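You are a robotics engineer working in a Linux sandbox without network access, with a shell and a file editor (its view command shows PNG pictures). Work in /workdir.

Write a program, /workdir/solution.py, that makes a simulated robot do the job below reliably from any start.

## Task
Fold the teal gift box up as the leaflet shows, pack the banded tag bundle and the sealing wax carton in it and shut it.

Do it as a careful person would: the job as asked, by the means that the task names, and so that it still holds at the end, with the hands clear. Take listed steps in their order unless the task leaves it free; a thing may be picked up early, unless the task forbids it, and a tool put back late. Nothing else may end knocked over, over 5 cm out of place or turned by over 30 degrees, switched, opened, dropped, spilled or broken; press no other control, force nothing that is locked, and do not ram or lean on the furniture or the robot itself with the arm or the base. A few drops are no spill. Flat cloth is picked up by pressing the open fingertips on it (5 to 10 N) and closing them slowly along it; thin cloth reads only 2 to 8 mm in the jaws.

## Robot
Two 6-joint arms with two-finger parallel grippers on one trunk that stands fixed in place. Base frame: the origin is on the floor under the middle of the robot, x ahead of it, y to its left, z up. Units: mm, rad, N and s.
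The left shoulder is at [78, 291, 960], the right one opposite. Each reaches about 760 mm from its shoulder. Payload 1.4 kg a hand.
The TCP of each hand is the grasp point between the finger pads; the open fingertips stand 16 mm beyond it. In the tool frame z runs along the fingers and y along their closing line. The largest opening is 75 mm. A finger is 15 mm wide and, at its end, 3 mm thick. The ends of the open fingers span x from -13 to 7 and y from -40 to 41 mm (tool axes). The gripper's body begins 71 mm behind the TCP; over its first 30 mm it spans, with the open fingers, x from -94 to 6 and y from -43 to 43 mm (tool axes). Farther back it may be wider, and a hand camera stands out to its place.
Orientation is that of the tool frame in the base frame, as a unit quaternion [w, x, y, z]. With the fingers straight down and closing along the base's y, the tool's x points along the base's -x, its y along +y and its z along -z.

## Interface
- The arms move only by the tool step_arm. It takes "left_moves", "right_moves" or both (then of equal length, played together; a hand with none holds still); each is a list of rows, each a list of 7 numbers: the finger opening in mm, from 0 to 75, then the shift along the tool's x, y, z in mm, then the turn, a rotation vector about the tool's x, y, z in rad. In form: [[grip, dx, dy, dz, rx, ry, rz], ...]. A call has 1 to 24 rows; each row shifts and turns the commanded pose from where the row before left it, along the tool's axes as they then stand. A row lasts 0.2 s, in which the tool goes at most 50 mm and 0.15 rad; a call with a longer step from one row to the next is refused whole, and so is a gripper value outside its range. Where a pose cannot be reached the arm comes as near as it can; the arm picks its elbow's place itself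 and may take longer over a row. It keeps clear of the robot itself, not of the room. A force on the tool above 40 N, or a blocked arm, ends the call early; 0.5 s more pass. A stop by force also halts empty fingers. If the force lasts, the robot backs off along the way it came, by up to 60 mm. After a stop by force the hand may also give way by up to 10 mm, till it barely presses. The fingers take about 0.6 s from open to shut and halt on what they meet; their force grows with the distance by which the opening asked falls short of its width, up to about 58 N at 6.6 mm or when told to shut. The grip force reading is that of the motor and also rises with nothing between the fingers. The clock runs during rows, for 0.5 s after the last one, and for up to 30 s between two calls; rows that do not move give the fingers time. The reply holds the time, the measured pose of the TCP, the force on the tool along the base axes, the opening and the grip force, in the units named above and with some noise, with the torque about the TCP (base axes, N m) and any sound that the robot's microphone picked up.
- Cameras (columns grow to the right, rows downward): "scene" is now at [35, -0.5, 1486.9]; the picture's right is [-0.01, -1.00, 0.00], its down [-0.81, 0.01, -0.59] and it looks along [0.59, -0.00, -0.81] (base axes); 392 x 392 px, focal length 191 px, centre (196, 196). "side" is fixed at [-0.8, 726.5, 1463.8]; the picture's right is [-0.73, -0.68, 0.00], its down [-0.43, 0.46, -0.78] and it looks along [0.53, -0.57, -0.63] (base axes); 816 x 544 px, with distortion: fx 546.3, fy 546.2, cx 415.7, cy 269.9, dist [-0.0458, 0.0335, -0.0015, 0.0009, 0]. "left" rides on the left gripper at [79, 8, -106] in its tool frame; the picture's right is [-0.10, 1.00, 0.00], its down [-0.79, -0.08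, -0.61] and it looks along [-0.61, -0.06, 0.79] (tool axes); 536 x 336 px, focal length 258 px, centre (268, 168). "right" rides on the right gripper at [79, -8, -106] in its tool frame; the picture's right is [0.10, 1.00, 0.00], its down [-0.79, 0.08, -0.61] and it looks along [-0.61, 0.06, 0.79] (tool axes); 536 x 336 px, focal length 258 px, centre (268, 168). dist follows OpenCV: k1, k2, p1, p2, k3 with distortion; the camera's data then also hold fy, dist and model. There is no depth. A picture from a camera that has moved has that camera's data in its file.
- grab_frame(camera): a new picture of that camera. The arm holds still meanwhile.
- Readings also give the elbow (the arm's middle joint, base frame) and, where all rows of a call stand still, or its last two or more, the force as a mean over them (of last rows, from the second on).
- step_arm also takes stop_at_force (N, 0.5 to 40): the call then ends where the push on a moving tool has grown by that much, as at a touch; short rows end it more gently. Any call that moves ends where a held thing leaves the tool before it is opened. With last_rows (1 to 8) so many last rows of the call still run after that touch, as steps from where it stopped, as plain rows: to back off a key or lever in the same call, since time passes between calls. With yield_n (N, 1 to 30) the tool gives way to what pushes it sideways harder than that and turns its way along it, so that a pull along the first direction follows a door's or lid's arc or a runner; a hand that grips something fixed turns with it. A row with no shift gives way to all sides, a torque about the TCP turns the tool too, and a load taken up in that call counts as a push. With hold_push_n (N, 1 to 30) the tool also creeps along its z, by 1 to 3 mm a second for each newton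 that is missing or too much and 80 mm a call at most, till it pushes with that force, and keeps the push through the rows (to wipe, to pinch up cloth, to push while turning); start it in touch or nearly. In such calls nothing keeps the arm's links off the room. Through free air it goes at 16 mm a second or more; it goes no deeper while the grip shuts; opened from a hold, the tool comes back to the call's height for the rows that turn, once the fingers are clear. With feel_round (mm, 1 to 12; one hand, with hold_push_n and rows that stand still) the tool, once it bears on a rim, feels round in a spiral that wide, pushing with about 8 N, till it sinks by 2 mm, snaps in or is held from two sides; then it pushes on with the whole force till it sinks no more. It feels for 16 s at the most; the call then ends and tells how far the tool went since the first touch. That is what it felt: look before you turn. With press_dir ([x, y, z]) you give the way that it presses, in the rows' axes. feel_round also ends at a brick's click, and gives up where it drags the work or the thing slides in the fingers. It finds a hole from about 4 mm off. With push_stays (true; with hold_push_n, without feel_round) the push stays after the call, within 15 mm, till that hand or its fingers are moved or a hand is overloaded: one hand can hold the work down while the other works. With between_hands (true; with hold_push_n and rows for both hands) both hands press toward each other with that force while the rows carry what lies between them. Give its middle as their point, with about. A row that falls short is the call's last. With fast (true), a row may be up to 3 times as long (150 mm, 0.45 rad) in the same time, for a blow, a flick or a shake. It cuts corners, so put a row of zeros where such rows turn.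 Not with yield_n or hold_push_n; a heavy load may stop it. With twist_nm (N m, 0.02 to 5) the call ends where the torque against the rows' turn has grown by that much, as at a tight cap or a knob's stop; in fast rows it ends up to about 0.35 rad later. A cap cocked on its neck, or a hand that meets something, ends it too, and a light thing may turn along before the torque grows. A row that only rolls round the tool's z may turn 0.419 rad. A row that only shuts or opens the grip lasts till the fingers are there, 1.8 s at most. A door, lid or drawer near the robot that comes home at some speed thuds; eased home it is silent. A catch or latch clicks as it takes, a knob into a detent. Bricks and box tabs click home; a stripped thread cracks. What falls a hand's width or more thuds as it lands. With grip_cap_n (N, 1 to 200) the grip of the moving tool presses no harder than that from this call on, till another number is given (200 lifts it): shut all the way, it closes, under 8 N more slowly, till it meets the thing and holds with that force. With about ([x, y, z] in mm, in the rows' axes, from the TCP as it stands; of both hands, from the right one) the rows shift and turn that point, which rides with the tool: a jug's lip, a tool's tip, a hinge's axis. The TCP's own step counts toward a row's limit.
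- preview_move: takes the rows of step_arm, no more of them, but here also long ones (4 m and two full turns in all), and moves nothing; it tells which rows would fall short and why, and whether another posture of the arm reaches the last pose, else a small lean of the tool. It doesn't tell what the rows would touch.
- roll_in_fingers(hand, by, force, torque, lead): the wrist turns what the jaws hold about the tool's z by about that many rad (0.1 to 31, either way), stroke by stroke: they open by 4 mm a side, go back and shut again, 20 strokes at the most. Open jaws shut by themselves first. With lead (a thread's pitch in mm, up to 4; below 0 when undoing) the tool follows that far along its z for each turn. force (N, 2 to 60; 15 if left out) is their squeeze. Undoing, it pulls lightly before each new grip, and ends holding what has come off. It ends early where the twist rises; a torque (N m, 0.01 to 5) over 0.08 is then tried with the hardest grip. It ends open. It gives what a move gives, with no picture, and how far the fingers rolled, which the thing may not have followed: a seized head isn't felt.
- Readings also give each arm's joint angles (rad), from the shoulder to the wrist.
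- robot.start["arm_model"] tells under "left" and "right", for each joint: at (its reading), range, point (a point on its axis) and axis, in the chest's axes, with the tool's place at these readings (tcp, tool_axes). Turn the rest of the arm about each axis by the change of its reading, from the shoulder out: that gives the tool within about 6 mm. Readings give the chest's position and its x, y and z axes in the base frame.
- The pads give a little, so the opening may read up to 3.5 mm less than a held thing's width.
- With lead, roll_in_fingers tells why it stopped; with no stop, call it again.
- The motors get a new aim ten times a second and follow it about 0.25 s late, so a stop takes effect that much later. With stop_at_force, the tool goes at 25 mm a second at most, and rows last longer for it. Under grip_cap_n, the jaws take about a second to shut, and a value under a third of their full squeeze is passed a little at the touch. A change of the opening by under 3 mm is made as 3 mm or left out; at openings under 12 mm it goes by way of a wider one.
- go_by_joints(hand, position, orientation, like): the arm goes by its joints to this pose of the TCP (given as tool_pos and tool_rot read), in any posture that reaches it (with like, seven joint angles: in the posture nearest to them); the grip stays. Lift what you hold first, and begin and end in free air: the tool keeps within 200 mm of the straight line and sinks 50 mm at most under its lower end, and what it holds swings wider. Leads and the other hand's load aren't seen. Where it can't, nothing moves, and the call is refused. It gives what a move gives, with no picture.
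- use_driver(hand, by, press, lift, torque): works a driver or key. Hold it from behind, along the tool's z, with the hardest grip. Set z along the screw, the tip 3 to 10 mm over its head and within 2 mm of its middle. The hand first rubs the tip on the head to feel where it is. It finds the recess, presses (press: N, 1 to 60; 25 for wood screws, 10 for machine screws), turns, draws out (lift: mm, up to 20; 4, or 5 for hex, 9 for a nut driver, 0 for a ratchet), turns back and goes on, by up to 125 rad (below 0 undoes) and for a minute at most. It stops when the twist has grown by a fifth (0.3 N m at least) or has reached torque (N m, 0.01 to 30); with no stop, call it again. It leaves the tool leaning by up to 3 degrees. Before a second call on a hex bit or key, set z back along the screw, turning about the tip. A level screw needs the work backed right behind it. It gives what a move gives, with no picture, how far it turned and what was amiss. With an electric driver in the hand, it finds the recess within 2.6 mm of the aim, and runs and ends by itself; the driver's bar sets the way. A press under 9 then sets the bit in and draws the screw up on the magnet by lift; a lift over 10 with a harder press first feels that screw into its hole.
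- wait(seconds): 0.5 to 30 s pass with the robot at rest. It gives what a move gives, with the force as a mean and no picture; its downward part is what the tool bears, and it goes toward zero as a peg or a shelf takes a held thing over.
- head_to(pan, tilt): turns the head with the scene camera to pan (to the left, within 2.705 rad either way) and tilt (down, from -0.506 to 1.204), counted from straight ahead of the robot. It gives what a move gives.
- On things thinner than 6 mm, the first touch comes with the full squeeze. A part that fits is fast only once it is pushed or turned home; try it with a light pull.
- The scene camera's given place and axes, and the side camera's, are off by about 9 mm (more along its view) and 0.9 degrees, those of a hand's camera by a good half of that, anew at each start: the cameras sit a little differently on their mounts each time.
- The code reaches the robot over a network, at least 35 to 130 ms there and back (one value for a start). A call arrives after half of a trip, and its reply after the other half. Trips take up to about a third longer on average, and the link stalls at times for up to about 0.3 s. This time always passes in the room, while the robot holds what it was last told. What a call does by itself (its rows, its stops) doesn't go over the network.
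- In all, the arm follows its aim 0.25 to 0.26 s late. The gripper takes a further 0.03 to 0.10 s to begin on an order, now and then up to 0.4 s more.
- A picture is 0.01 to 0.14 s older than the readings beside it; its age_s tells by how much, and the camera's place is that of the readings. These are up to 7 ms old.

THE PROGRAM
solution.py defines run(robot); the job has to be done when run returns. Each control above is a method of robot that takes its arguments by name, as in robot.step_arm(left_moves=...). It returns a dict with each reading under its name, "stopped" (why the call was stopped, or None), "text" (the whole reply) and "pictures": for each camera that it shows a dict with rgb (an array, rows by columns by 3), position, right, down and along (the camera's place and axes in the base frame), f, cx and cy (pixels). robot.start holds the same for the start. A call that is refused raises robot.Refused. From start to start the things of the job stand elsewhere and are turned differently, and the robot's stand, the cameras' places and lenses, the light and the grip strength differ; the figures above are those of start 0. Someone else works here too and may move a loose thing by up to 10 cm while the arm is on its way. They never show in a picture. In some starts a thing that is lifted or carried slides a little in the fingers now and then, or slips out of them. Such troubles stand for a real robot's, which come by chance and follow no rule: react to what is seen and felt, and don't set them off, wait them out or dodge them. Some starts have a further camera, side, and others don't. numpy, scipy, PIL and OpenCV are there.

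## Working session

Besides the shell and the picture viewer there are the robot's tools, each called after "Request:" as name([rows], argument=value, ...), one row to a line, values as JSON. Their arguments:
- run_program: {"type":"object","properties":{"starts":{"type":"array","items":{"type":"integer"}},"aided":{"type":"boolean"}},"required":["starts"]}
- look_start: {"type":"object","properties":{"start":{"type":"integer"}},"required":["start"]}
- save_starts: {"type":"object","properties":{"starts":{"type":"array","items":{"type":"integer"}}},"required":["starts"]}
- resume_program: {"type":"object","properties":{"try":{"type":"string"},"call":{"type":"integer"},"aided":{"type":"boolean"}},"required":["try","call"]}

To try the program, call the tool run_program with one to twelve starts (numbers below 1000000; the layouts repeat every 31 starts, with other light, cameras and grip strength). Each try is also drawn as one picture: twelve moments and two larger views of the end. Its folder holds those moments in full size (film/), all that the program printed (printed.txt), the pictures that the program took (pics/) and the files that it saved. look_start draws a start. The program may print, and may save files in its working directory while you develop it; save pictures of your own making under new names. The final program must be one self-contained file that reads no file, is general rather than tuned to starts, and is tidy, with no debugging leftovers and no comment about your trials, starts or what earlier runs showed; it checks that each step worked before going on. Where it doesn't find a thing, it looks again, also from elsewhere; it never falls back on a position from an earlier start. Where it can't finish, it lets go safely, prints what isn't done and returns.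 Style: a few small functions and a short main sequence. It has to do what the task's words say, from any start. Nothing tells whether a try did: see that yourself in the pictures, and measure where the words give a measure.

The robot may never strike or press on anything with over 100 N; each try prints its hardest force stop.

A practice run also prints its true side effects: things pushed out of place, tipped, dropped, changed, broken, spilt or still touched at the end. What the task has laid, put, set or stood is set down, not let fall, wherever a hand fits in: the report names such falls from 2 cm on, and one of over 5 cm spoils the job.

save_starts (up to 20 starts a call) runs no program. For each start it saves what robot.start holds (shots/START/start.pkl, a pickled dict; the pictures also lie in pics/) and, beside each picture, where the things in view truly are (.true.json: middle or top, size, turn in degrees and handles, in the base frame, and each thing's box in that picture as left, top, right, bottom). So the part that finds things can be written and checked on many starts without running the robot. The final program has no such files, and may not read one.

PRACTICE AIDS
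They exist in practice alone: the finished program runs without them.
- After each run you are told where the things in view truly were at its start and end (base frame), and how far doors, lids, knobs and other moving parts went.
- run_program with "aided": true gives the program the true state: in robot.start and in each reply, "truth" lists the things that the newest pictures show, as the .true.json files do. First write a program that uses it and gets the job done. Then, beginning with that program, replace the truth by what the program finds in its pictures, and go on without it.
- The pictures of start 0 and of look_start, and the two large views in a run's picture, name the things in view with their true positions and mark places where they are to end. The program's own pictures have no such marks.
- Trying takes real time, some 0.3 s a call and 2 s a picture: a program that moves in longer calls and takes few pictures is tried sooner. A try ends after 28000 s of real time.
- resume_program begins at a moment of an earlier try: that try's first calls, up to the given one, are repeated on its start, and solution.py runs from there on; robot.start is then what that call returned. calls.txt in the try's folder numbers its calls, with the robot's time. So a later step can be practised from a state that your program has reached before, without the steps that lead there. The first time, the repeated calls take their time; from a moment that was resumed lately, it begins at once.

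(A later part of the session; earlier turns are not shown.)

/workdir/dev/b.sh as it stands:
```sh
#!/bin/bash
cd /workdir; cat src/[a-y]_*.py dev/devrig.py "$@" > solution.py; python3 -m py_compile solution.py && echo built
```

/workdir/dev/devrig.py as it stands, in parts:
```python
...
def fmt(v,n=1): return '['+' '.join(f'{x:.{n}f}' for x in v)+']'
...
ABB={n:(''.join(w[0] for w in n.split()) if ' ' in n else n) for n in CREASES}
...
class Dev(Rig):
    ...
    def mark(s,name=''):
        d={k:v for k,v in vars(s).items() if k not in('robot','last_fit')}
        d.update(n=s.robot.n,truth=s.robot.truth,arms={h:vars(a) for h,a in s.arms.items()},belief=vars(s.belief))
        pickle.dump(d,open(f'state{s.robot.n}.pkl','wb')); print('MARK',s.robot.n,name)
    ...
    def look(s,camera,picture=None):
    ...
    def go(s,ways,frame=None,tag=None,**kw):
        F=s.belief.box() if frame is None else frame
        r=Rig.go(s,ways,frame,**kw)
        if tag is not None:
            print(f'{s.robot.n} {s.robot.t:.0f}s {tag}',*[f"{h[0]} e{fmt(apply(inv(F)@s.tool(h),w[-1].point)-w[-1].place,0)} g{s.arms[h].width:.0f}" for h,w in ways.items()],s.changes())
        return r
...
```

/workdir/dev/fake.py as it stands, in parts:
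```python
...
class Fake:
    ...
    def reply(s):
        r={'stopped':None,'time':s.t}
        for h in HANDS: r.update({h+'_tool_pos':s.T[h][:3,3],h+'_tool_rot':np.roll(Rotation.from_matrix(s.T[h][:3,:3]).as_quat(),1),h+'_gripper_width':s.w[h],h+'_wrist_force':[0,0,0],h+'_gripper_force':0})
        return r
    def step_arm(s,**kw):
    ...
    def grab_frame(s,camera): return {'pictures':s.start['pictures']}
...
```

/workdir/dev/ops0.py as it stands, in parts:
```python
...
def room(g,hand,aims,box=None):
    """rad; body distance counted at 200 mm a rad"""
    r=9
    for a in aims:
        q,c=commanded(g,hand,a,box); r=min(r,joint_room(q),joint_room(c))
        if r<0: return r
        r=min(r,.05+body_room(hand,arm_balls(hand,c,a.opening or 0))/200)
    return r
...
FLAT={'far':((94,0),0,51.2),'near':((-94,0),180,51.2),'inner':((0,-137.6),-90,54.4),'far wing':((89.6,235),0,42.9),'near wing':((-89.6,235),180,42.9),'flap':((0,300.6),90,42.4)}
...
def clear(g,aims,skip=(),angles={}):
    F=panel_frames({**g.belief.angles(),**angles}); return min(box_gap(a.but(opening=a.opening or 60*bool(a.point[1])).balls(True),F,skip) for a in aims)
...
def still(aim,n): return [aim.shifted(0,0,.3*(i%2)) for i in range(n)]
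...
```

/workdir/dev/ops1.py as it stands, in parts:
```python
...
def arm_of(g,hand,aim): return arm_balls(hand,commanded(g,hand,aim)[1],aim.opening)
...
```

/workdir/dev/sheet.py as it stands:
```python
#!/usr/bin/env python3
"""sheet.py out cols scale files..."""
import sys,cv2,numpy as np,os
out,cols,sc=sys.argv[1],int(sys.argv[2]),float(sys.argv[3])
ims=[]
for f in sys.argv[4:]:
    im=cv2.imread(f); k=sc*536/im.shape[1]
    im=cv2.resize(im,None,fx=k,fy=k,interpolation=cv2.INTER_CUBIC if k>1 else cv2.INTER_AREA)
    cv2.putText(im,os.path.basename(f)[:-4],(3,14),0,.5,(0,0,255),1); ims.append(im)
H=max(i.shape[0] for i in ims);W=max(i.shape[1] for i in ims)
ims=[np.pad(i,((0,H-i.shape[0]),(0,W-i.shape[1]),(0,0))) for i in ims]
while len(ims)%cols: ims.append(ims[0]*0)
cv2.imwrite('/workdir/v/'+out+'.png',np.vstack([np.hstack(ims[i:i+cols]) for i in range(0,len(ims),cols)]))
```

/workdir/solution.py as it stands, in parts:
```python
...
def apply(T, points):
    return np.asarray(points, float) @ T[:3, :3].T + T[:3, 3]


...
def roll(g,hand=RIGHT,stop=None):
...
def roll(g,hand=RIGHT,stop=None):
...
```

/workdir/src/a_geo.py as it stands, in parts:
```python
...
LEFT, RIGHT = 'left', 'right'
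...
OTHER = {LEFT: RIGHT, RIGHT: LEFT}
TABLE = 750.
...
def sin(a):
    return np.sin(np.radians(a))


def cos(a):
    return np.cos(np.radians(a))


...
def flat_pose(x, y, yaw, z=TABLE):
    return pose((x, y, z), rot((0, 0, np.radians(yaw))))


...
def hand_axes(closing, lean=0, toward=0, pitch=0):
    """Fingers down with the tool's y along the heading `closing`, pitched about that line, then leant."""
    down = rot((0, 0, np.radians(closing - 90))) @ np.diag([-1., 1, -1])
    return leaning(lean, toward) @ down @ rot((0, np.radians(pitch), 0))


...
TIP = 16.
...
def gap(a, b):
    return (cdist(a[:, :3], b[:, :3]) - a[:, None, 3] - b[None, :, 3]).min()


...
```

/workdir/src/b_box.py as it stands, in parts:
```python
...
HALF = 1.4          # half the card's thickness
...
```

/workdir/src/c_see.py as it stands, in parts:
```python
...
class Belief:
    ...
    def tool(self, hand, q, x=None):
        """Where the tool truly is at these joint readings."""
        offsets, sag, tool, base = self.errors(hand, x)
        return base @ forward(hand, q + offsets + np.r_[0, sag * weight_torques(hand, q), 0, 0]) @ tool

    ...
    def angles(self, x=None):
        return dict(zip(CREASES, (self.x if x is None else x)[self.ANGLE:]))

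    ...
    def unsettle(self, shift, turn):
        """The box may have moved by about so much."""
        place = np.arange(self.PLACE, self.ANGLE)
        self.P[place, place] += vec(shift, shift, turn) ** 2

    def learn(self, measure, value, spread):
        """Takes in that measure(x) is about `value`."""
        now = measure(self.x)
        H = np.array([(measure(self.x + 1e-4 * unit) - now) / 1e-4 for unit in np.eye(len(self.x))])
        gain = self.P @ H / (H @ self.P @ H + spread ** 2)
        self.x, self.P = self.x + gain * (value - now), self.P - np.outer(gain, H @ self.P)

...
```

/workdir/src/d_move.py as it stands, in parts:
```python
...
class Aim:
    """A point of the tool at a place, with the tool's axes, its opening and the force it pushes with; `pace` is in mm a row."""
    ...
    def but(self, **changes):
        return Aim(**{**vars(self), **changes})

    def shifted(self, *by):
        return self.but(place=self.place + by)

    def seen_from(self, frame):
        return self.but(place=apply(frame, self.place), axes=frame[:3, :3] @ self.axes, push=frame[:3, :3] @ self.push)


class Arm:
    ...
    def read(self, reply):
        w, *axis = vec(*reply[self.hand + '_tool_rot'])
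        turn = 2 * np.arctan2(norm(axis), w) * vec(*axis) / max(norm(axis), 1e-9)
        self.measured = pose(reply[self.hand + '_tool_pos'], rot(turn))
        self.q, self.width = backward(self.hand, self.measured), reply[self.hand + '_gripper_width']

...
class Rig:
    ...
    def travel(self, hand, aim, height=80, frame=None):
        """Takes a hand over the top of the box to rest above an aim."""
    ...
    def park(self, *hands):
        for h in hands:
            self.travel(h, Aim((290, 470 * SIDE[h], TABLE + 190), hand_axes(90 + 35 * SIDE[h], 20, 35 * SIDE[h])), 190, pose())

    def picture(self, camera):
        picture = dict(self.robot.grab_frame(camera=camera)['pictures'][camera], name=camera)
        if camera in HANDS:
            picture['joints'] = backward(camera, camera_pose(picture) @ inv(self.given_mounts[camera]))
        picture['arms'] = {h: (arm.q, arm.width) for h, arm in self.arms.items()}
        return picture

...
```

View /workdir/v/roll.png

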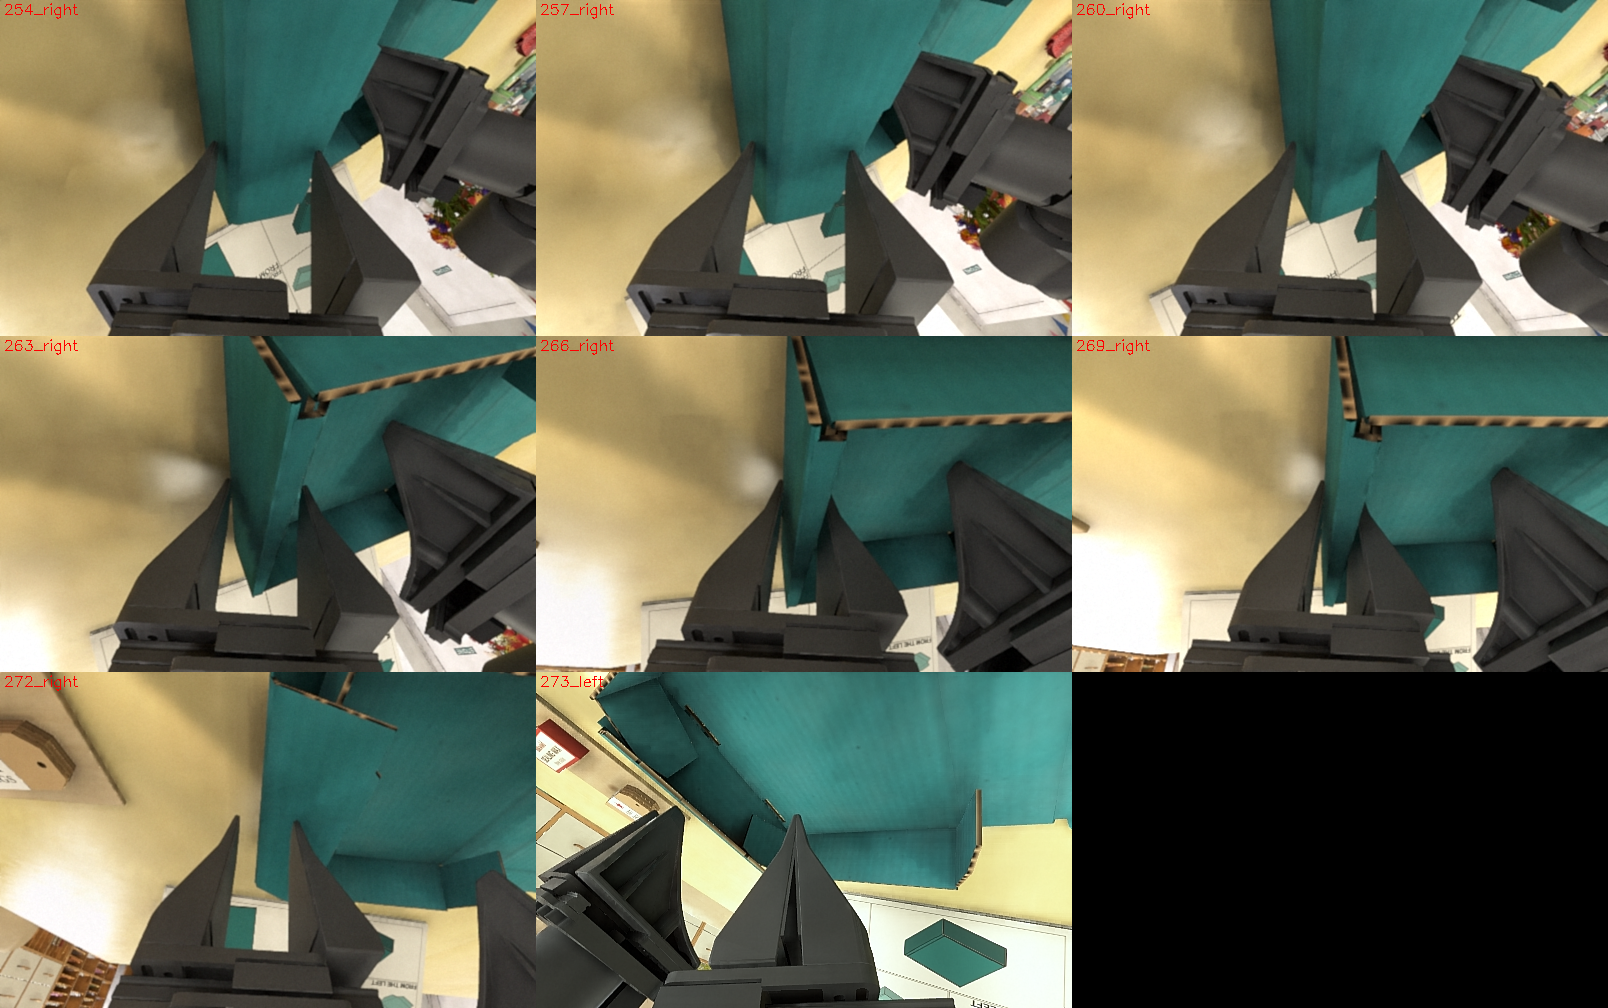

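```bash
cd /workdir
cat > dev/raw.py <<'E'
def run(robot):
    def st(tag,rows,**kw):
        r=robot.step_arm(right_moves=rows,**kw); t={x['name'].replace('teal gift box ',''):x.get('now') for x in r['truth']}
        print(tag,r['right_gripper_width'],r['right_gripper_force'],r['right_wrist_force'],r['right_tool_pos'],[t.get(n) for n in('front wall','wall top','inner wall')],{k:v for k,v in r.items() if not k.startswith(('left','right','chest','head','truth','time','text','pictures','stops so'))})
        return r
    robot.grab_frame(camera='right')
    r=st('full',[[0,0,0,0,0,0,0]]*8,grip_cap_n=200)
    if r['right_gripper_width']>11:
        r=st('wiggle',[[0,0,0,0,a,0,0] for a in(.06,.06,-.06,-.06,-.06,-.06,.06,.06)])
    if r['right_gripper_width']>11:
        r=st('up',[[0,0,0,-5,0,0,0]]*3+[[0,0,0,5,0,0,0]]*3)
    robot.grab_frame(camera='right')
    st('open',[[30,0,0,0,0,0,0]]*6); robot.grab_frame(camera='right')
E
cp dev/raw.py solution.py
```

```text
(no output)
```

Request:
resume_program(try="030_start12", call=223, aided=true)

```text
start 12: the program ran to its end; ended at 441 s after 5 calls; force stops 0; side effects: gift box is still touched; picture: runs/031_start12/film.png
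truly, at the start (base frame, mm): teal gift box middle [427.0, 179.0, 751.0], turned 8.0 degrees; banded tag bundle middle [447.0, -126.0, 764.0], turned 102.0 degrees; teal gift box inside top [426.0, 181.0, 753.0], turned 8.0 degrees; sealing wax carton middle [348.0, -142.0, 764.0], turned 95.0 degrees; teal gift box left side middle [308.0, 161.0, 751.0], turned to 0.0 degrees (shut 90.0, open 0.0); teal gift box left front ear middle [325.0, 50.0, 751.0], turned to -0.0 degrees (shut 90.0, open 0.0); teal gift box left back ear middle [292.0, 272.0, 751.0], turned to 0.0 degrees (shut 90.0, open 0.0); teal gift box front wall middle [443.0, 68.0, 751.0], turned to -0.0 degrees (shut 90.0, open 0.0); teal gift box back wall middle [410.0, 290.0, 751.0], turned to 0.0 degrees (shut 90.0, open 0.0); teal gift box wall top middle [447.0, 39.0, 751.0], turned to -0.0 degrees (shut 90.0, open 0.0); teal gift box inner wall middle [452.0, 11.0, 751.0], turned to 0.0 degrees (shut 90.0, open 0.0); teal gift box left lid wing middle [286.0, 383.0, 751.0], turned to 0.0 degrees (shut 90.0, open 0.0); teal gift box right side middle [545.0, 196.0, 751.0], turned to 0.0 degrees (shut 90.0, open 0.0); teal gift box lid middle [395.0, 396.0, 751.0], turned to 0.0 degrees (shut 90.0, open 0.0); teal gift box right front ear middle [561.0, 85.0, 751.0], turned to -0.0 degrees (shut 90.0, open 0.0); teal gift box right back ear middle [529.0, 307.0, 751.0], turned to 0.0 degrees (shut 90.0, open 0.0)
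truly, at the end (base frame, mm): teal gift box middle [421.0, 186.0, 751.0], turned 6.0 degrees; banded tag bundle middle [447.0, -126.0, 764.0], turned 102.0 degrees; teal gift box inside top [420.0, 187.0, 753.0], turned 6.0 degrees; sealing wax carton middle [348.0, -142.0, 764.0], turned 95.0 degrees; teal gift box front wall middle [430.0, 100.0, 777.0], turned to 89.8 degrees (shut 90.0, open 0.0); teal gift box inner wall middle [430.0, 107.0, 780.0], turned to 108.5 degrees (shut 90.0, open 0.0); teal gift box left front ear middle [365.0, 96.0, 778.0], turned to 89.6 degrees (shut 90.0, open 0.0); teal gift box wall top middle [430.0, 103.0, 804.0], turned to 69.6 degrees (shut 90.0, open 0.0); teal gift box left side middle [327.0, 175.0, 777.0], turned to 88.6 degrees (shut 90.0, open 0.0); teal gift box left back ear middle [343.0, 270.0, 778.0], turned to 71.9 degrees (shut 90.0, open 0.0); teal gift box back wall middle [408.0, 297.0, 751.0], turned to 0.0 degrees (shut 90.0, open 0.0); teal gift box right front ear middle [495.0, 110.0, 778.0], turned to 89.6 degrees (shut 90.0, open 0.0); teal gift box right back ear middle [477.0, 284.0, 778.0], turned to 73.4 degrees (shut 90.0, open 0.0); teal gift box right side middle [515.0, 196.0, 777.0], turned to 88.3 degrees (shut 90.0, open 0.0); teal gift box lid middle [396.0, 404.0, 751.0], turned to -0.0 degrees (shut 90.0, open 0.0); teal gift box left lid wing middle [287.0, 395.0, 752.0], turned to 0.2 degrees (shut 90.0, open 0.0)
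truly, parts that move: teal gift box left side turns from 90 (shut) to 0 (open) degrees: 0 at the start, 0 to 89.2 on the way, 88.6 at the end; teal gift box left front ear turns from 90 (shut) to 0 (open) degrees: -0 at the start, -0 to 114.7 on the way, 89.6 at the end; teal gift box left back ear turns from 90 (shut) to 0 (open) degrees: 0 at the start, 0 to 71.9 on the way, 71.9 at the end; teal gift box front wall turns from 90 (shut) to 0 (open) degrees: -0 at the start, -0 to 96.1 on the way, 89.8 at the end; teal gift box back wall turns from 90 (shut) to 0 (open) degrees: 0 at the start, 0 to 0 on the way, 0 at the end; teal gift box wall top turns from 90 (shut) to 0 (open) degrees: -0 at the start, -0 to 87.1 on the way, 69.6 at the end; teal gift box inner wall turns from 90 (shut) to 0 (open) degrees: 0 at the start, 0 to 108.5 on the way, 108.5 at the end; teal gift box left lid wing turns from 90 (shut) to 0 (open) degrees: 0 at the start, 0 to 0.2 on the way, 0.2 at the end
full 10.4 55.8 [-1.0, -1.2, 2.1] [417.0, 94.9, 773.8] [89.7, 70.0, 108.2] {'stopped': None}
open 29.6 0.0 [-1.2, -2.8, 2.2] [409.8, 87.3, 768.0] [89.8, 69.6, 108.5] {'stopped': None}
```

```bash
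cd /workdir; cat > dev/raw.py <<'E'
def run(robot):
    def st(tag,rows,**kw):
        r=robot.step_arm(right_moves=rows,**kw); t={x['name'].replace('teal gift box ',''):x.get('now') for x in r['truth']}
        print(tag,r['right_gripper_width'],r['right_gripper_force'],r['right_wrist_force'],r['right_tool_pos'],[t.get(n) for n in('front wall','wall top','inner wall')],[l[:90] for l in r['text'].split('\n') if not l.startswith(('left','right','chest','head','truth','time','stops so'))])
        return r
    robot.grab_frame(camera='right')
    r=st('full',[[0,0,0,0,0,0,0]]*8,grip_cap_n=200)
    print([x for x in r['truth'] if 'inner' in x['name'] or x['name']=='teal gift box'])
    r=st('wiggle',[[0,0,0,0,a,0,0] for a in(.06,.06,-.06,-.06,-.06,-.06,.06,.06)])
    r=st('down',[[0,-3,0,9,0,0,0]]*3+[[0,0,0,0,0,0,0]]*3)
    r=st('up',[[0,3,0,-9,0,0,0]]*3)
    st('open',[[30,0,0,0,0,0,0]]*3+[[30,4,0,-12,0,0,0]]*2); robot.grab_frame(camera='right')
    r=st('mid',[[0,0,0,0,0,0,0]]*8); robot.grab_frame(camera='right')
    st('rise',[[30,0,0,0,0,0,0]]*3+[[30,4,0,-12,0,0,0]]*4+[[0,0,0,0,0,0,0]]*4); robot.grab_frame(camera='right')
    st('press',[[0,-2.5,0,7,0,0,0]]*10+[[0,0,0,0,0,0,0]]*3); robot.grab_frame(camera='right')
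    st('rise',[[0,5,0,-14,0,0,0]]*6); robot.grab_frame(camera='right'); robot.grab_frame(camera='left')
E
cp dev/raw.py solution.py
```

```text
(no output)
```

Request:
resume_program(try="030_start12", call=223, aided=true)

```text
start 12: the program ran to its end; ended at 458 s after 16 calls; force stops 0; side effects: gift box is still touched; gift box front is still touched; gift box inner is still touched; picture: runs/032_start12/film.png
truly, at the start (base frame, mm): teal gift box middle [427.0, 179.0, 751.0], turned 8.0 degrees; banded tag bundle middle [447.0, -126.0, 764.0], turned 102.0 degrees; teal gift box inside top [426.0, 181.0, 753.0], turned 8.0 degrees; sealing wax carton middle [348.0, -142.0, 764.0], turned 95.0 degrees; teal gift box left side middle [308.0, 161.0, 751.0], turned to 0.0 degrees (shut 90.0, open 0.0); teal gift box left front ear middle [325.0, 50.0, 751.0], turned to -0.0 degrees (shut 90.0, open 0.0); teal gift box left back ear middle [292.0, 272.0, 751.0], turned to 0.0 degrees (shut 90.0, open 0.0); teal gift box front wall middle [443.0, 68.0, 751.0], turned to -0.0 degrees (shut 90.0, open 0.0); teal gift box back wall middle [410.0, 290.0, 751.0], turned to 0.0 degrees (shut 90.0, open 0.0); teal gift box wall top middle [447.0, 39.0, 751.0], turned to -0.0 degrees (shut 90.0, open 0.0); teal gift box inner wall middle [452.0, 11.0, 751.0], turned to 0.0 degrees (shut 90.0, open 0.0); teal gift box left lid wing middle [286.0, 383.0, 751.0], turned to 0.0 degrees (shut 90.0, open 0.0); teal gift box right side middle [545.0, 196.0, 751.0], turned to 0.0 degrees (shut 90.0, open 0.0); teal gift box lid middle [395.0, 396.0, 751.0], turned to 0.0 degrees (shut 90.0, open 0.0); teal gift box right front ear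 middle [561.0, 85.0, 751.0], turned to -0.0 degrees (shut 90.0, open 0.0); teal gift box right back ear middle [529.0, 307.0, 751.0], turned to 0.0 degrees (shut 90.0, open 0.0)
truly, at the end (base frame, mm): teal gift box middle [418.0, 178.0, 751.0], turned 6.0 degrees; banded tag bundle middle [447.0, -126.0, 764.0], turned 102.0 degrees; teal gift box inside top [418.0, 179.0, 753.0], turned 6.0 degrees; sealing wax carton middle [348.0, -142.0, 764.0], turned 95.0 degrees; teal gift box left front ear middle [361.0, 88.0, 778.0], turned to 89.7 degrees (shut 90.0, open 0.0); teal gift box wall top middle [427.0, 95.0, 804.0], turned to 65.8 degrees (shut 90.0, open 0.0); teal gift box inner wall middle [426.0, 98.0, 780.0], turned to 113.8 degrees (shut 90.0, open 0.0); teal gift box front wall middle [427.0, 92.0, 777.0], turned to 90.1 degrees (shut 90.0, open 0.0); teal gift box left side middle [324.0, 168.0, 777.0], turned to 88.2 degrees (shut 90.0, open 0.0); teal gift box left back ear middle [342.0, 263.0, 778.0], turned to 71.9 degrees (shut 90.0, open 0.0); teal gift box back wall middle [407.0, 289.0, 752.0], turned to 0.0 degrees (shut 90.0, open 0.0); teal gift box right back ear middle [476.0, 275.0, 778.0], turned to 73.4 degrees (shut 90.0, open 0.0); teal gift box right side middle [513.0, 187.0, 777.0], turned to 88.2 degrees (shut 90.0, open 0.0); teal gift box lid middle [397.0, 396.0, 752.0], turned to -0.0 degrees (shut 90.0, open 0.0); teal gift box left lid wing middle [288.0, 388.0, 752.0], turned to 0.2 degrees (shut 90.0, open 0.0); teal gift box right lid wing middle [505.0, 410.0, 752.0], turned to 0.7 degrees (shut 90.0, open 0.0)
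truly, parts that move: teal gift box left side turns from 90 (shut) to 0 (open) degrees: 0 at the start, 0 to 88.8 on the way, 88.2 at the end; teal gift box left front ear turns from 90 (shut) to 0 (open) degrees: -0 at the start, -0 to 90 on the way, 89.7 at the end; teal gift box left back ear turns from 90 (shut) to 0 (open) degrees: 0 at the start, 0 to 71.9 on the way, 71.9 at the end; teal gift box front wall turns from 90 (shut) to 0 (open) degrees: -0 at the start, -0 to 90.5 on the way, 90.1 at the end; teal gift box back wall turns from 90 (shut) to 0 (open) degrees: 0 at the start, 0 to 0 on the way, 0 at the end; teal gift box wall top turns from 90 (shut) to 0 (open) degrees: -0 at the start, -0 to 75.8 on the way, 65.8 at the end; teal gift box inner wall turns from 90 (shut) to 0 (open) degrees: 0 at the start, 0 to 113.8 on the way, 113.8 at the end; teal gift box left lid wing turns from 90 (shut) to 0 (open) degrees: 0 at the start, 0 to 0.2 on the way, 0.2 at the end
full 10.4 55.8 [-1.0, -1.2, 2.0] [417.0, 94.9, 773.8] [89.7, 70.0, 108.2] []
[{'name': 'teal gift box', 'centre': [421.0, 186.0, 751.0], 'size': [188.0, 173.0, 3.0], 'yaw': 6.0, 'tilt': 0, 'foot_top_z': [750.0, 753.0]}, {'name': 'teal gift box inner wall', 'centre': [430.0, 107.0, 780.0], 'handles': [[430.0, 107.0, 763.0]], 'moves': 'turns', 'axis': [-0.99, -0.11, 0.0], 'pivot': [430.0, 106.0, 805.0], 'now': 108.2, 'shut_open': [90.0, 0.0]}]
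wiggle 8.8 48.9 [-6.7, -8.6, 3.5] [416.0, 89.7, 773.8] [89.7, 75.2, 105.1] []
down 8.8 47.2 [-9.3, -6.7, 10.3] [416.8, 89.9, 773.7] [89.8, 75.1, 105.2] []
up 8.8 48.3 [9.8, 12.3, 2.2] [416.0, 89.5, 774.6] [89.7, 74.8, 105.5] []
open 30.0 0.0 [4.3, 3.8, -1.8] [390.4, 81.0, 774.4] [89.7, 74.7, 104.2] []
mid 8.8 56.5 [2.7, 3.5, 0.9] [389.8, 85.2, 774.7] [89.7, 75.8, 104.5] []
rise 8.0 56.3 [3.4, 4.8, -1.0] [363.6, 81.6, 816.3] [89.8, 75.6, 104.7] []
press 8.4 55.4 [-11.7, -6.9, 17.6] [368.4, 81.5, 814.2] [90.5, 72.9, 107.3] []
rise 8.0 56.2 [5.6, 4.7, -6.3] [361.1, 80.8, 816.5] [90.1, 65.8, 113.5] []
```

```bash
cd /workdir; R=runs/032_start12/pics; ls $R | grep -v json | tr '\n' ' '; python3 dev/sheet.py roll 2 1.5 $(ls $R/*right.png | sed -n '2p;4p;6p') $R/*left.png
```

```text
270_right.png 276_right.png 278_right.png 280_right.png 282_right.png 285_right.png 286_left.png 
```

View /workdir/v/roll.png

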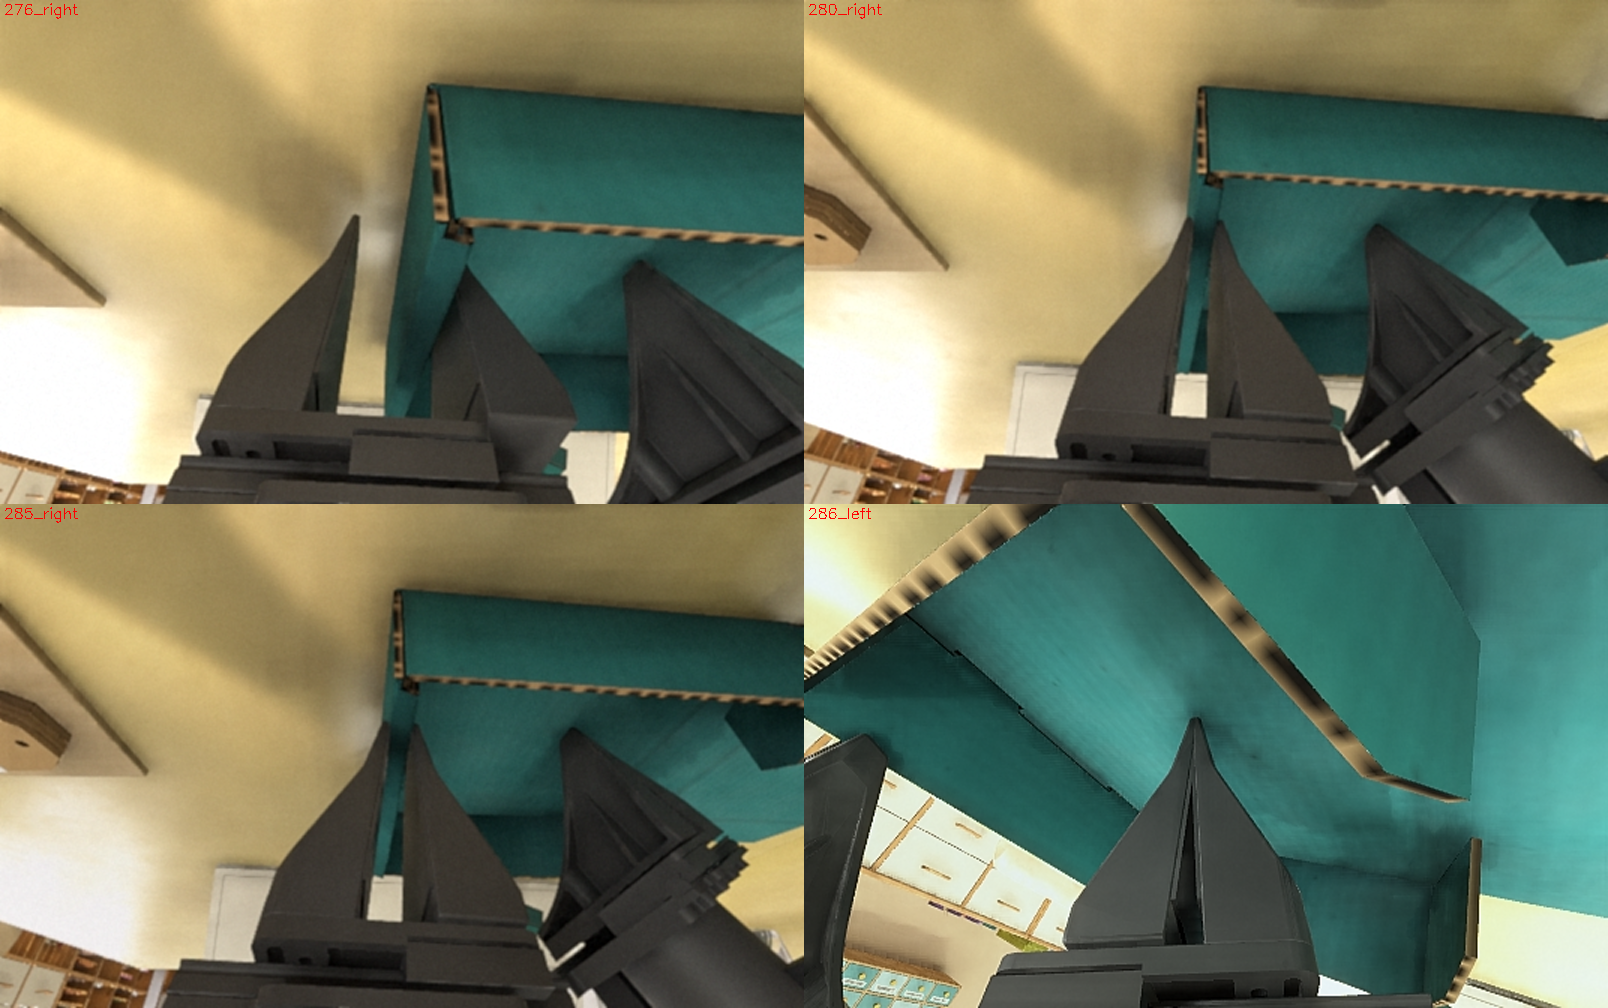

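```bash
cd /workdir; cat > dev/raw.py <<'E'
import numpy as np
from scipy.spatial.transform import Rotation as Ro
def run(robot):
    last={}
    def st(tag,rows,**kw):
        r=robot.step_arm(right_moves=rows,**kw); t={x['name'].replace('teal gift box ',''):x.get('now') for x in r['truth']}; last['r']=r
        print(tag,r['right_gripper_width'],r['right_gripper_force'],r['right_wrist_force'],r['right_tool_pos'],[t.get(n) for n in('front wall','wall top','inner wall')],[k for k in r if not k.startswith(('left_','right_'))][3:],len(r['text']))
        return r
    def world(w,d,n): return [[w,*map(float,Ro.from_quat(np.roll(last['r']['right_tool_rot'],-1)).inv().apply(d)/n),0,0,0]]*n
    robot.grab_frame(camera='right')
    r=st('full',[[0,0,0,0,0,0,0]]*8,grip_cap_n=200)
    r=st('wiggle',[[0,0,0,0,a,0,0] for a in(.06,.06,-.06,-.06,-.06,-.06,.06,.06)]); print(r['text'])
    p=np.array(r['right_tool_pos'])
    st('open',[[30,0,0,0,0,0,0]]*3+world(30,np.array([0,0,90.]),3)+[[30,0,0,0,0,0,-.39]]*4)
    for i in range(2): st('centre',world(30,p+(0,0,65)-last['r']['right_tool_pos'],2))
    robot.grab_frame(camera='right')
    st('press',world(30,np.array([0,0,-45.]),8)); robot.grab_frame(camera='right')
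    st('press',world(30,np.array([0,0,-35.]),5)); robot.grab_frame(camera='right')
    st('rise',world(30,np.array([0,0,90.]),3)); robot.grab_frame(camera='right'); robot.grab_frame(camera='left')
E
cp dev/raw.py solution.py
```

```text
(no output)
```

Request:
resume_program(try="030_start12", call=223, aided=true)

```text
start 12: the program ran to its end; ended at 452 s after 14 calls; force stops 0; side effects: gift box is still touched; picture: runs/033_start12/film.png
truly, at the start (base frame, mm): teal gift box middle [427.0, 179.0, 751.0], turned 8.0 degrees; banded tag bundle middle [447.0, -126.0, 764.0], turned 102.0 degrees; teal gift box inside top [426.0, 181.0, 753.0], turned 8.0 degrees; sealing wax carton middle [348.0, -142.0, 764.0], turned 95.0 degrees; teal gift box left side middle [308.0, 161.0, 751.0], turned to 0.0 degrees (shut 90.0, open 0.0); teal gift box left front ear middle [325.0, 50.0, 751.0], turned to -0.0 degrees (shut 90.0, open 0.0); teal gift box left back ear middle [292.0, 272.0, 751.0], turned to 0.0 degrees (shut 90.0, open 0.0); teal gift box front wall middle [443.0, 68.0, 751.0], turned to -0.0 degrees (shut 90.0, open 0.0); teal gift box back wall middle [410.0, 290.0, 751.0], turned to 0.0 degrees (shut 90.0, open 0.0); teal gift box wall top middle [447.0, 39.0, 751.0], turned to -0.0 degrees (shut 90.0, open 0.0); teal gift box inner wall middle [452.0, 11.0, 751.0], turned to 0.0 degrees (shut 90.0, open 0.0); teal gift box left lid wing middle [286.0, 383.0, 751.0], turned to 0.0 degrees (shut 90.0, open 0.0); teal gift box right side middle [545.0, 196.0, 751.0], turned to 0.0 degrees (shut 90.0, open 0.0); teal gift box lid middle [395.0, 396.0, 751.0], turned to 0.0 degrees (shut 90.0, open 0.0); teal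 gift box right front ear middle [561.0, 85.0, 751.0], turned to -0.0 degrees (shut 90.0, open 0.0); teal gift box right back ear middle [529.0, 307.0, 751.0], turned to 0.0 degrees (shut 90.0, open 0.0)
truly, at the end (base frame, mm): teal gift box middle [419.0, 181.0, 751.0], turned 6.0 degrees; banded tag bundle middle [447.0, -126.0, 764.0], turned 102.0 degrees; teal gift box inside top [419.0, 182.0, 753.0], turned 6.0 degrees; sealing wax carton middle [348.0, -142.0, 764.0], turned 95.0 degrees; teal gift box wall top middle [429.0, 98.0, 803.0], turned to 84.2 degrees (shut 90.0, open 0.0); teal gift box inner wall middle [428.0, 102.0, 778.0], turned to 95.0 degrees (shut 90.0, open 0.0); teal gift box front wall middle [429.0, 94.0, 777.0], turned to 89.5 degrees (shut 90.0, open 0.0); teal gift box left side middle [326.0, 170.0, 777.0], turned to 89.0 degrees (shut 90.0, open 0.0); teal gift box left front ear middle [364.0, 91.0, 778.0], turned to 89.6 degrees (shut 90.0, open 0.0); teal gift box left back ear middle [342.0, 265.0, 777.0], turned to 71.9 degrees (shut 90.0, open 0.0); teal gift box back wall middle [407.0, 292.0, 751.0], turned to 0.0 degrees (shut 90.0, open 0.0); teal gift box right back ear middle [476.0, 279.0, 777.0], turned to 73.4 degrees (shut 90.0, open 0.0); teal gift box right side middle [513.0, 191.0, 777.0], turned to 89.0 degrees (shut 90.0, open 0.0); teal gift box lid middle [395.0, 399.0, 751.0], turned to -0.0 degrees (shut 90.0, open 0.0); teal gift box left lid wing middle [286.0, 390.0, 752.0], turned to 0.2 degrees (shut 90.0, open 0.0); teal gift box right lid wing middle [503.0, 414.0, 752.0], turned to 0.7 degrees (shut 90.0, open 0.0)
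truly, parts that move: teal gift box left side turns from 90 (shut) to 0 (open) degrees: 0 at the start, 0 to 89 on the way, 89 at the end; teal gift box left front ear turns from 90 (shut) to 0 (open) degrees: -0 at the start, -0 to 90.7 on the way, 89.6 at the end; teal gift box left back ear turns from 90 (shut) to 0 (open) degrees: 0 at the start, 0 to 71.9 on the way, 71.9 at the end; teal gift box front wall turns from 90 (shut) to 0 (open) degrees: -0 at the start, -0 to 90.5 on the way, 89.5 at the end; teal gift box back wall turns from 90 (shut) to 0 (open) degrees: 0 at the start, 0 to 0 on the way, 0 at the end; teal gift box wall top turns from 90 (shut) to 0 (open) degrees: -0 at the start, -0 to 84.2 on the way, 84.2 at the end; teal gift box inner wall turns from 90 (shut) to 0 (open) degrees: 0 at the start, 0 to 108.2 on the way, 95 at the end; teal gift box left lid wing turns from 90 (shut) to 0 (open) degrees: 0 at the start, 0 to 0.2 on the way, 0.2 at the end
 position', 'chest axes', 'head pan, tilt', 'stops so far', 'truth', 'pictures'] 956
wiggle 8.8 48.9 [-6.7, -8.6, 3.5] [416.0, 89.7, 773.8] [89.7, 75.2, 105.1] ["right joints allow a turn about the tool's z of", 'chest position', 'chest axes', 'head pan, tilt', 'stops so far', 'truth', 'pictures'] 884
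time: 441.6
left_tool_pos: [397.1, 203.8, 766.1]
left_tool_rot: [0.114, 0.112, 0.962, -0.219]
left_wrist_force: [1.0, 3.1, 20.2]
left_wrist_torque: [-0.02, 0.16, -0.01]
left_gripper_width: 0.0
left_gripper_force: 42.9
left_joint angles: [0.082, 0.576, 0.0, 2.061, 0.272, 1.124, -0.096]
left_elbow: [222.9, 287.1, 1181.1]
right_tool_pos: [416.0, 89.7, 773.8]
right_tool_rot: [0.18, -0.073, 0.981, 0.006]
right_wrist_force: [-6.7, -8.6, 3.5]
right_wrist_torque: [-0.42, -0.67, 0.15]
right_gripper_width: 8.8
right_gripper_force: 48.9
right_joint angles: [0.857, 1.084, 0.0, 0.998, 0.791, 1.815, 0.675]
right_elbow: [226.1, -108.9, 1084.0]
right joints allow a turn about the tool's z of: [1.222, -2.793]
chest position: [-0.3, -0.0, 960.1]
chest axes: [[1.0, 0.0, 0.0003], [0.0, 1.0, 0.0001], [-0.0003, -0.0001, 1.0]]
head pan, tilt: [-0.052, 1.007]
stops so far: 9, the hardest at 41 N
open 30.0 0.0 [-4.2, -5.8, -1.5] [411.2, 84.7, 844.4] [89.7, 75.0, 103.9] ["right joints allow a turn about the tool's z of", 'chest position', 'chest axes', 'head pan, tilt', 'stops so far', 'truth', 'pictures'] 882
centre 30.0 0.2 [-7.0, -10.4, -0.4] [415.9, 91.2, 850.0] [89.7, 75.0, 103.9] ["right joints allow a turn about the tool's z of", 'chest position', 'chest axes', 'head pan, tilt', 'stops so far', 'truth', 'pictures'] 885
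centre 30.0 0.0 [-0.7, -1.2, 1.2] [415.4, 89.8, 839.7] [89.7, 75.0, 103.9] ["right joints allow a turn about the tool's z of", 'chest position', 'chest axes', 'head pan, tilt', 'stops so far', 'truth', 'pictures'] 882
press 30.0 0.0 [0.9, 4.6, 11.6] [416.0, 89.6, 826.0] [90.1, 80.5, 98.6] ["right joints allow a turn about the tool's z of", 'chest position', 'chest axes', 'head pan, tilt', 'heard', 'stops so far', 'truth', 'pictures'] 900
press 30.0 0.3 [-6.0, -1.8, 20.1] [414.9, 90.6, 824.4] [90.5, 83.9, 95.3] ["right joints allow a turn about the tool's z of", 'chest position', 'chest axes', 'head pan, tilt', 'stops so far', 'truth', 'pictures'] 883
rise 30.0 0.0 [-6.0, -8.1, -0.3] [418.3, 88.4, 847.3] [89.5, 84.2, 95.0] ["right joints allow a turn about the tool's z of", 'chest position', 'chest axes', 'head pan, tilt', 'stops so far', 'truth', 'pictures'] 884
```

```bash
cd /workdir
python3 - <<'E'
import pickle
s=open('/workdir/runs/033_start12/printed.txt').read(); print('heard' in s)
E
cat > dev/ops2.py <<'E'

def tip_corners(w): return np.array([(x,s*(w/2+t),TIP) for x in(-8,7) for s in(-1,1) for t in(0,3)])
def touched(g,hand,height=0):
    b=g.belief; arm=g.arms[hand]; low=lambda x: apply(b.tool(hand,arm.q,x),tip_corners(arm.width))[:,2].min()-TABLE
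    was=low(b.x); b.learn(low,height,1); print(f'   touch {was:.1f} -> {low(b.x):.1f}')
def show(g,names=('front','top','inner','near','far','near front ear','far front ear')):
    g.picture('scene'); t=g.robot.angles(); print('      ',' '.join(f'{ABB[n]}={t[n]:.0f}' for n in names),'F',fmt(g.reply['right_wrist_force'],0),fmt(g.reply['left_wrist_force'],0))
def pinch_aims(name,angle,along,pitch,flip,tilt,press):
    origin,out,L=FLAT[name]; F=flat_pose(*origin,out,0); s=-1 if flip else 1; dz=7.5*abs(sin(pitch))
    at=lambda x,z,w,pace=30,push=0: Aim((x,along,z+dz),hand_axes(180*flip,tilt,0,pitch*s),w,pace=pace,push=(0,0,-push)).seen_from(F)
    out=20*cos(angle)
    return dict(above=at(out,68,45),down=at(out,16,45,20),shut=at(1,16,0),press=at(1,16,0,push=press))
def best_pinch(g,hand,name,busy,press=20):
    ang=g.belief.angles(); best=(-1e9,)
    for along,pitch,flip,tilt in product((-40,-20,0,20,40),range(-30,31,10),(0,1),(0,-8)):
        A=pinch_aims(name,ang[name],along,pitch,flip,tilt,press); r=room(g,hand,[A['above'],A['down'],A['press']])
        if r<.02: continue
        c=clear(g,[A['down']],(name,'base')); G=min(gap(arm_of(g,hand,A[k]),busy) for k in('above','press'))
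        s=min(r,.15)*30+min(c,10)*.5-abs(pitch)*.04-abs(along)*.01+tilt*.2+min(G-60,0)*.5
        if s>best[0]: best=(s,A,f'pinch {name} {along,pitch,flip,tilt} r{r:.2f} c{c:.0f} G{G:.0f}')
    print(best[2]); return best[1]
def pinch(g,hand,A):
    g.travel(hand,A['above'],68); g.go({hand:[A['above'],A['down']]}); g.go({hand:[A['shut']]},grip_cap_n=30); g.go({hand:[A['press']]},tag='pinch')
def unpinch(g,hand,A):
    g.go({hand:[A['shut'],A['down'],A['down'],A['above']]},grip_cap_n=200)
def roll_aims(along,pitch,flip):
    F=flat_pose(along,0,90,0); s=-1 if flip else 1; dz=7.5*abs(sin(pitch))
    def at(v,z,lean,w,push=(0,0),pace=12,order=None,roll=0):
        return Aim((v,0,z+dz),hand_axes(180*flip,lean,0,pitch*s),w if order is None else order,(0,-s*w/2,TIP),(push[0],0,push[1]),pace).seen_from(F)
    def arc(a,r,rest,off=0):
        f=(6.4*max(min(a-rest,.6*a),0)+2.5*max(a-70,0))/r; d=HALF+off
        return at(-86.6-r*cos(a)-d*sin(a),max(HALF+r*sin(a)-d*cos(a),2),50,75,(f*sin(a),f*cos(a)))
    return dict(above=at(-165,60,50,75,pace=40),land=[at(-160,12,50,75,pace=25),at(-160,2,50,75,(0,-5),5)],
        first=[at(-142,2,50,75,(1,-1))]+[arc(a,50,0) for a in(15,35,55,75,90)]+still(arc(90,50,0),6),
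        again=[arc(60,50,60).but(pace=25),arc(40,50,60,12).but(pace=25),arc(45,31,50,8).but(pace=25)]+[arc(a,31,50) for a in(60,75,90)],
        over=[at(-88,31,50,56,(9,0))]*2+[at(-88,31,40,55,(7,-3)),at(-88,27,31,54,(2,-12))],
        ease=[at(-88,31,36,54,(7,-2))]+still(at(-88,31,36,54,(7,-2)),2),
        down=[at(-88,26,28,51,(6,-9)),at(-88,18,18,43,(5,-10)),at(-88,13,8,31,(4,-7)),at(-88,12,2,20,(3,-4))],
        shut=[at(-88,12,0,9,(0,-2),order=0)],
        wiggle=[at(-88,12,a,9,(0,-2),20,0) for a in(7,-7,0)],
        off=[at(-103,13,0,40)]*2+[at(-103,75,0,40,pace=30)])
def roll(g,hand=RIGHT,stop=None):
    b=g.belief; other=OTHER[hand]; c=[]; ang=b.angles()
    for along,pitch,flip in product((0,-12,12),range(-40,41,10),(0,1)):
        A=roll_aims(along,pitch,flip); r=room(g,hand,[A['above']]+[A[k][-1] for k in('land','again','over','down','shut','off')])
        if r>.05:
            cl=clear(g,[A['down'][-1]],('base','front','top','inner'),{'near front ear':90,'far front ear':90,'near':85,'far':85})
            c.append((min(r,.15)-abs(pitch)*.003+min(cl,8)*.01-abs(along)*.0005,along,pitch,flip,round(r,2),round(cl)))
    print('roll',max(c)[1:]); plan=max(c)[1:4]; A=roll_aims(*plan)
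    busy=np.vstack([arm_of(g,hand,A[k][-1]) for k in('again','over','down','shut')])
    H=best_pinch(g,other,'far',busy); pinch(g,other,H)
    g.travel(hand,A['above']); g.go({hand:[A['above']]}); b.unsettle(2,1); g.look(hand)
    g.go({hand:A['land']},tag='land',grip_cap_n=200); touched(g,hand); g.mark()
    def both(k,**kw):
        aims=A[k]; h=H['press']; g.go({hand:aims,other:[h.but(push=h.push-a.push*(1,1,0)*.7) for a in aims]},tag=k,**kw); show(g)
    for k in('first','again','over'): both(k)
    g.picture(hand); g.mark()
    unpinch(g,other,H); show(g); H=best_pinch(g,other,'near',busy); pinch(g,other,H); show(g); g.mark()
    for k in('ease','down'): both(k); g.picture(hand)
    both('shut',grip_cap_n=200); both('wiggle'); g.picture(hand)
    g.go({hand:A['off']},tag='off'); unpinch(g,other,H); g.park(other); show(g); g.mark()
def click(g,hand=RIGHT):
    best=(-1e9,)
    for flip,pitch,lean in product((0,1),range(-30,31,10),range(-30,31,10)):
        a=Aim((0,-83,56),hand_axes(180*flip,lean,0,pitch),36,push=(0,0,-16),pace=8); r=room(g,hand,[a,a.shifted(0,0,25).but(push=(0,0,0))])
        s=min(r,.12)*300-abs(pitch)*.5-abs(lean)*1.5
        if s>best[0]: best=(s,a,(flip,pitch,lean,round(r,2)))
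    print('click',best[2]); a=best[1]; up=a.shifted(0,0,22).but(push=(0,0,0),pace=30)
    g.travel(hand,up,78); g.go({hand:[up]}); g.belief.unsettle(3,2); g.look(hand)
    g.go({hand:[up,a.but(push=(0,0,0)),a]+still(a,3)},tag='click'); g.go({hand:[up]}); show(g)
E
cat > dev/x1.py <<'E'
STATE='/workdir/runs/025_start12/state169.pkl'
def main(g):
    roll(g); click(g); g.mark()
E
dev/b.sh dev/ops0.py dev/ops1.py dev/ops2.py dev/x1.py; python3 dev/fake.py 12 | grep -v '^       '
```

```text
True
built
roll (0, -20, 0, np.float64(0.21), 21)
pinch far (40, -30, 0, -8) r0.31 c20 G52
174 6s pinch l e[-29 24 -55] g0 
177 11s land r e[-25 -18 -33] g75 
   touch -31.2 -> -6.8
MARK 177 
   GAP 43
178 15s first r e[-9 34 23] g75 l e[-27 -7 -50] g0 
   GAP 38
180 17s again r e[-11 42 29] g75 l e[-27 -15 -48] g0 
182 20s over r e[-44 -32 -56] g54 l e[-28 16 -54] g0 
MARK 184 
pinch near (-40, 30, 1, -8) r0.19 c21 G64
190 27s pinch l e[-61 39 -31] g0 
MARK 191 
192 29s ease r e[-9 29 15] g54 l e[-52 16 -26] g0 
195 32s down r e[-9 12 -15] g20 l e[-57 29 -29] g0 
198 33s shut r e[-6 -8 -13] g0 l e[-61 39 -31] g0 
200 35s wiggle r e[-4 -8 -7] g0 l e[-61 39 -31] g0 
203 37s off r e[3 -3 5] g40 
MARK 207 
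click (1, -20, 0, np.float64(0.16))
210 49s click r e[-34 -33 -66] g36 
MARK 212 
real 3
```

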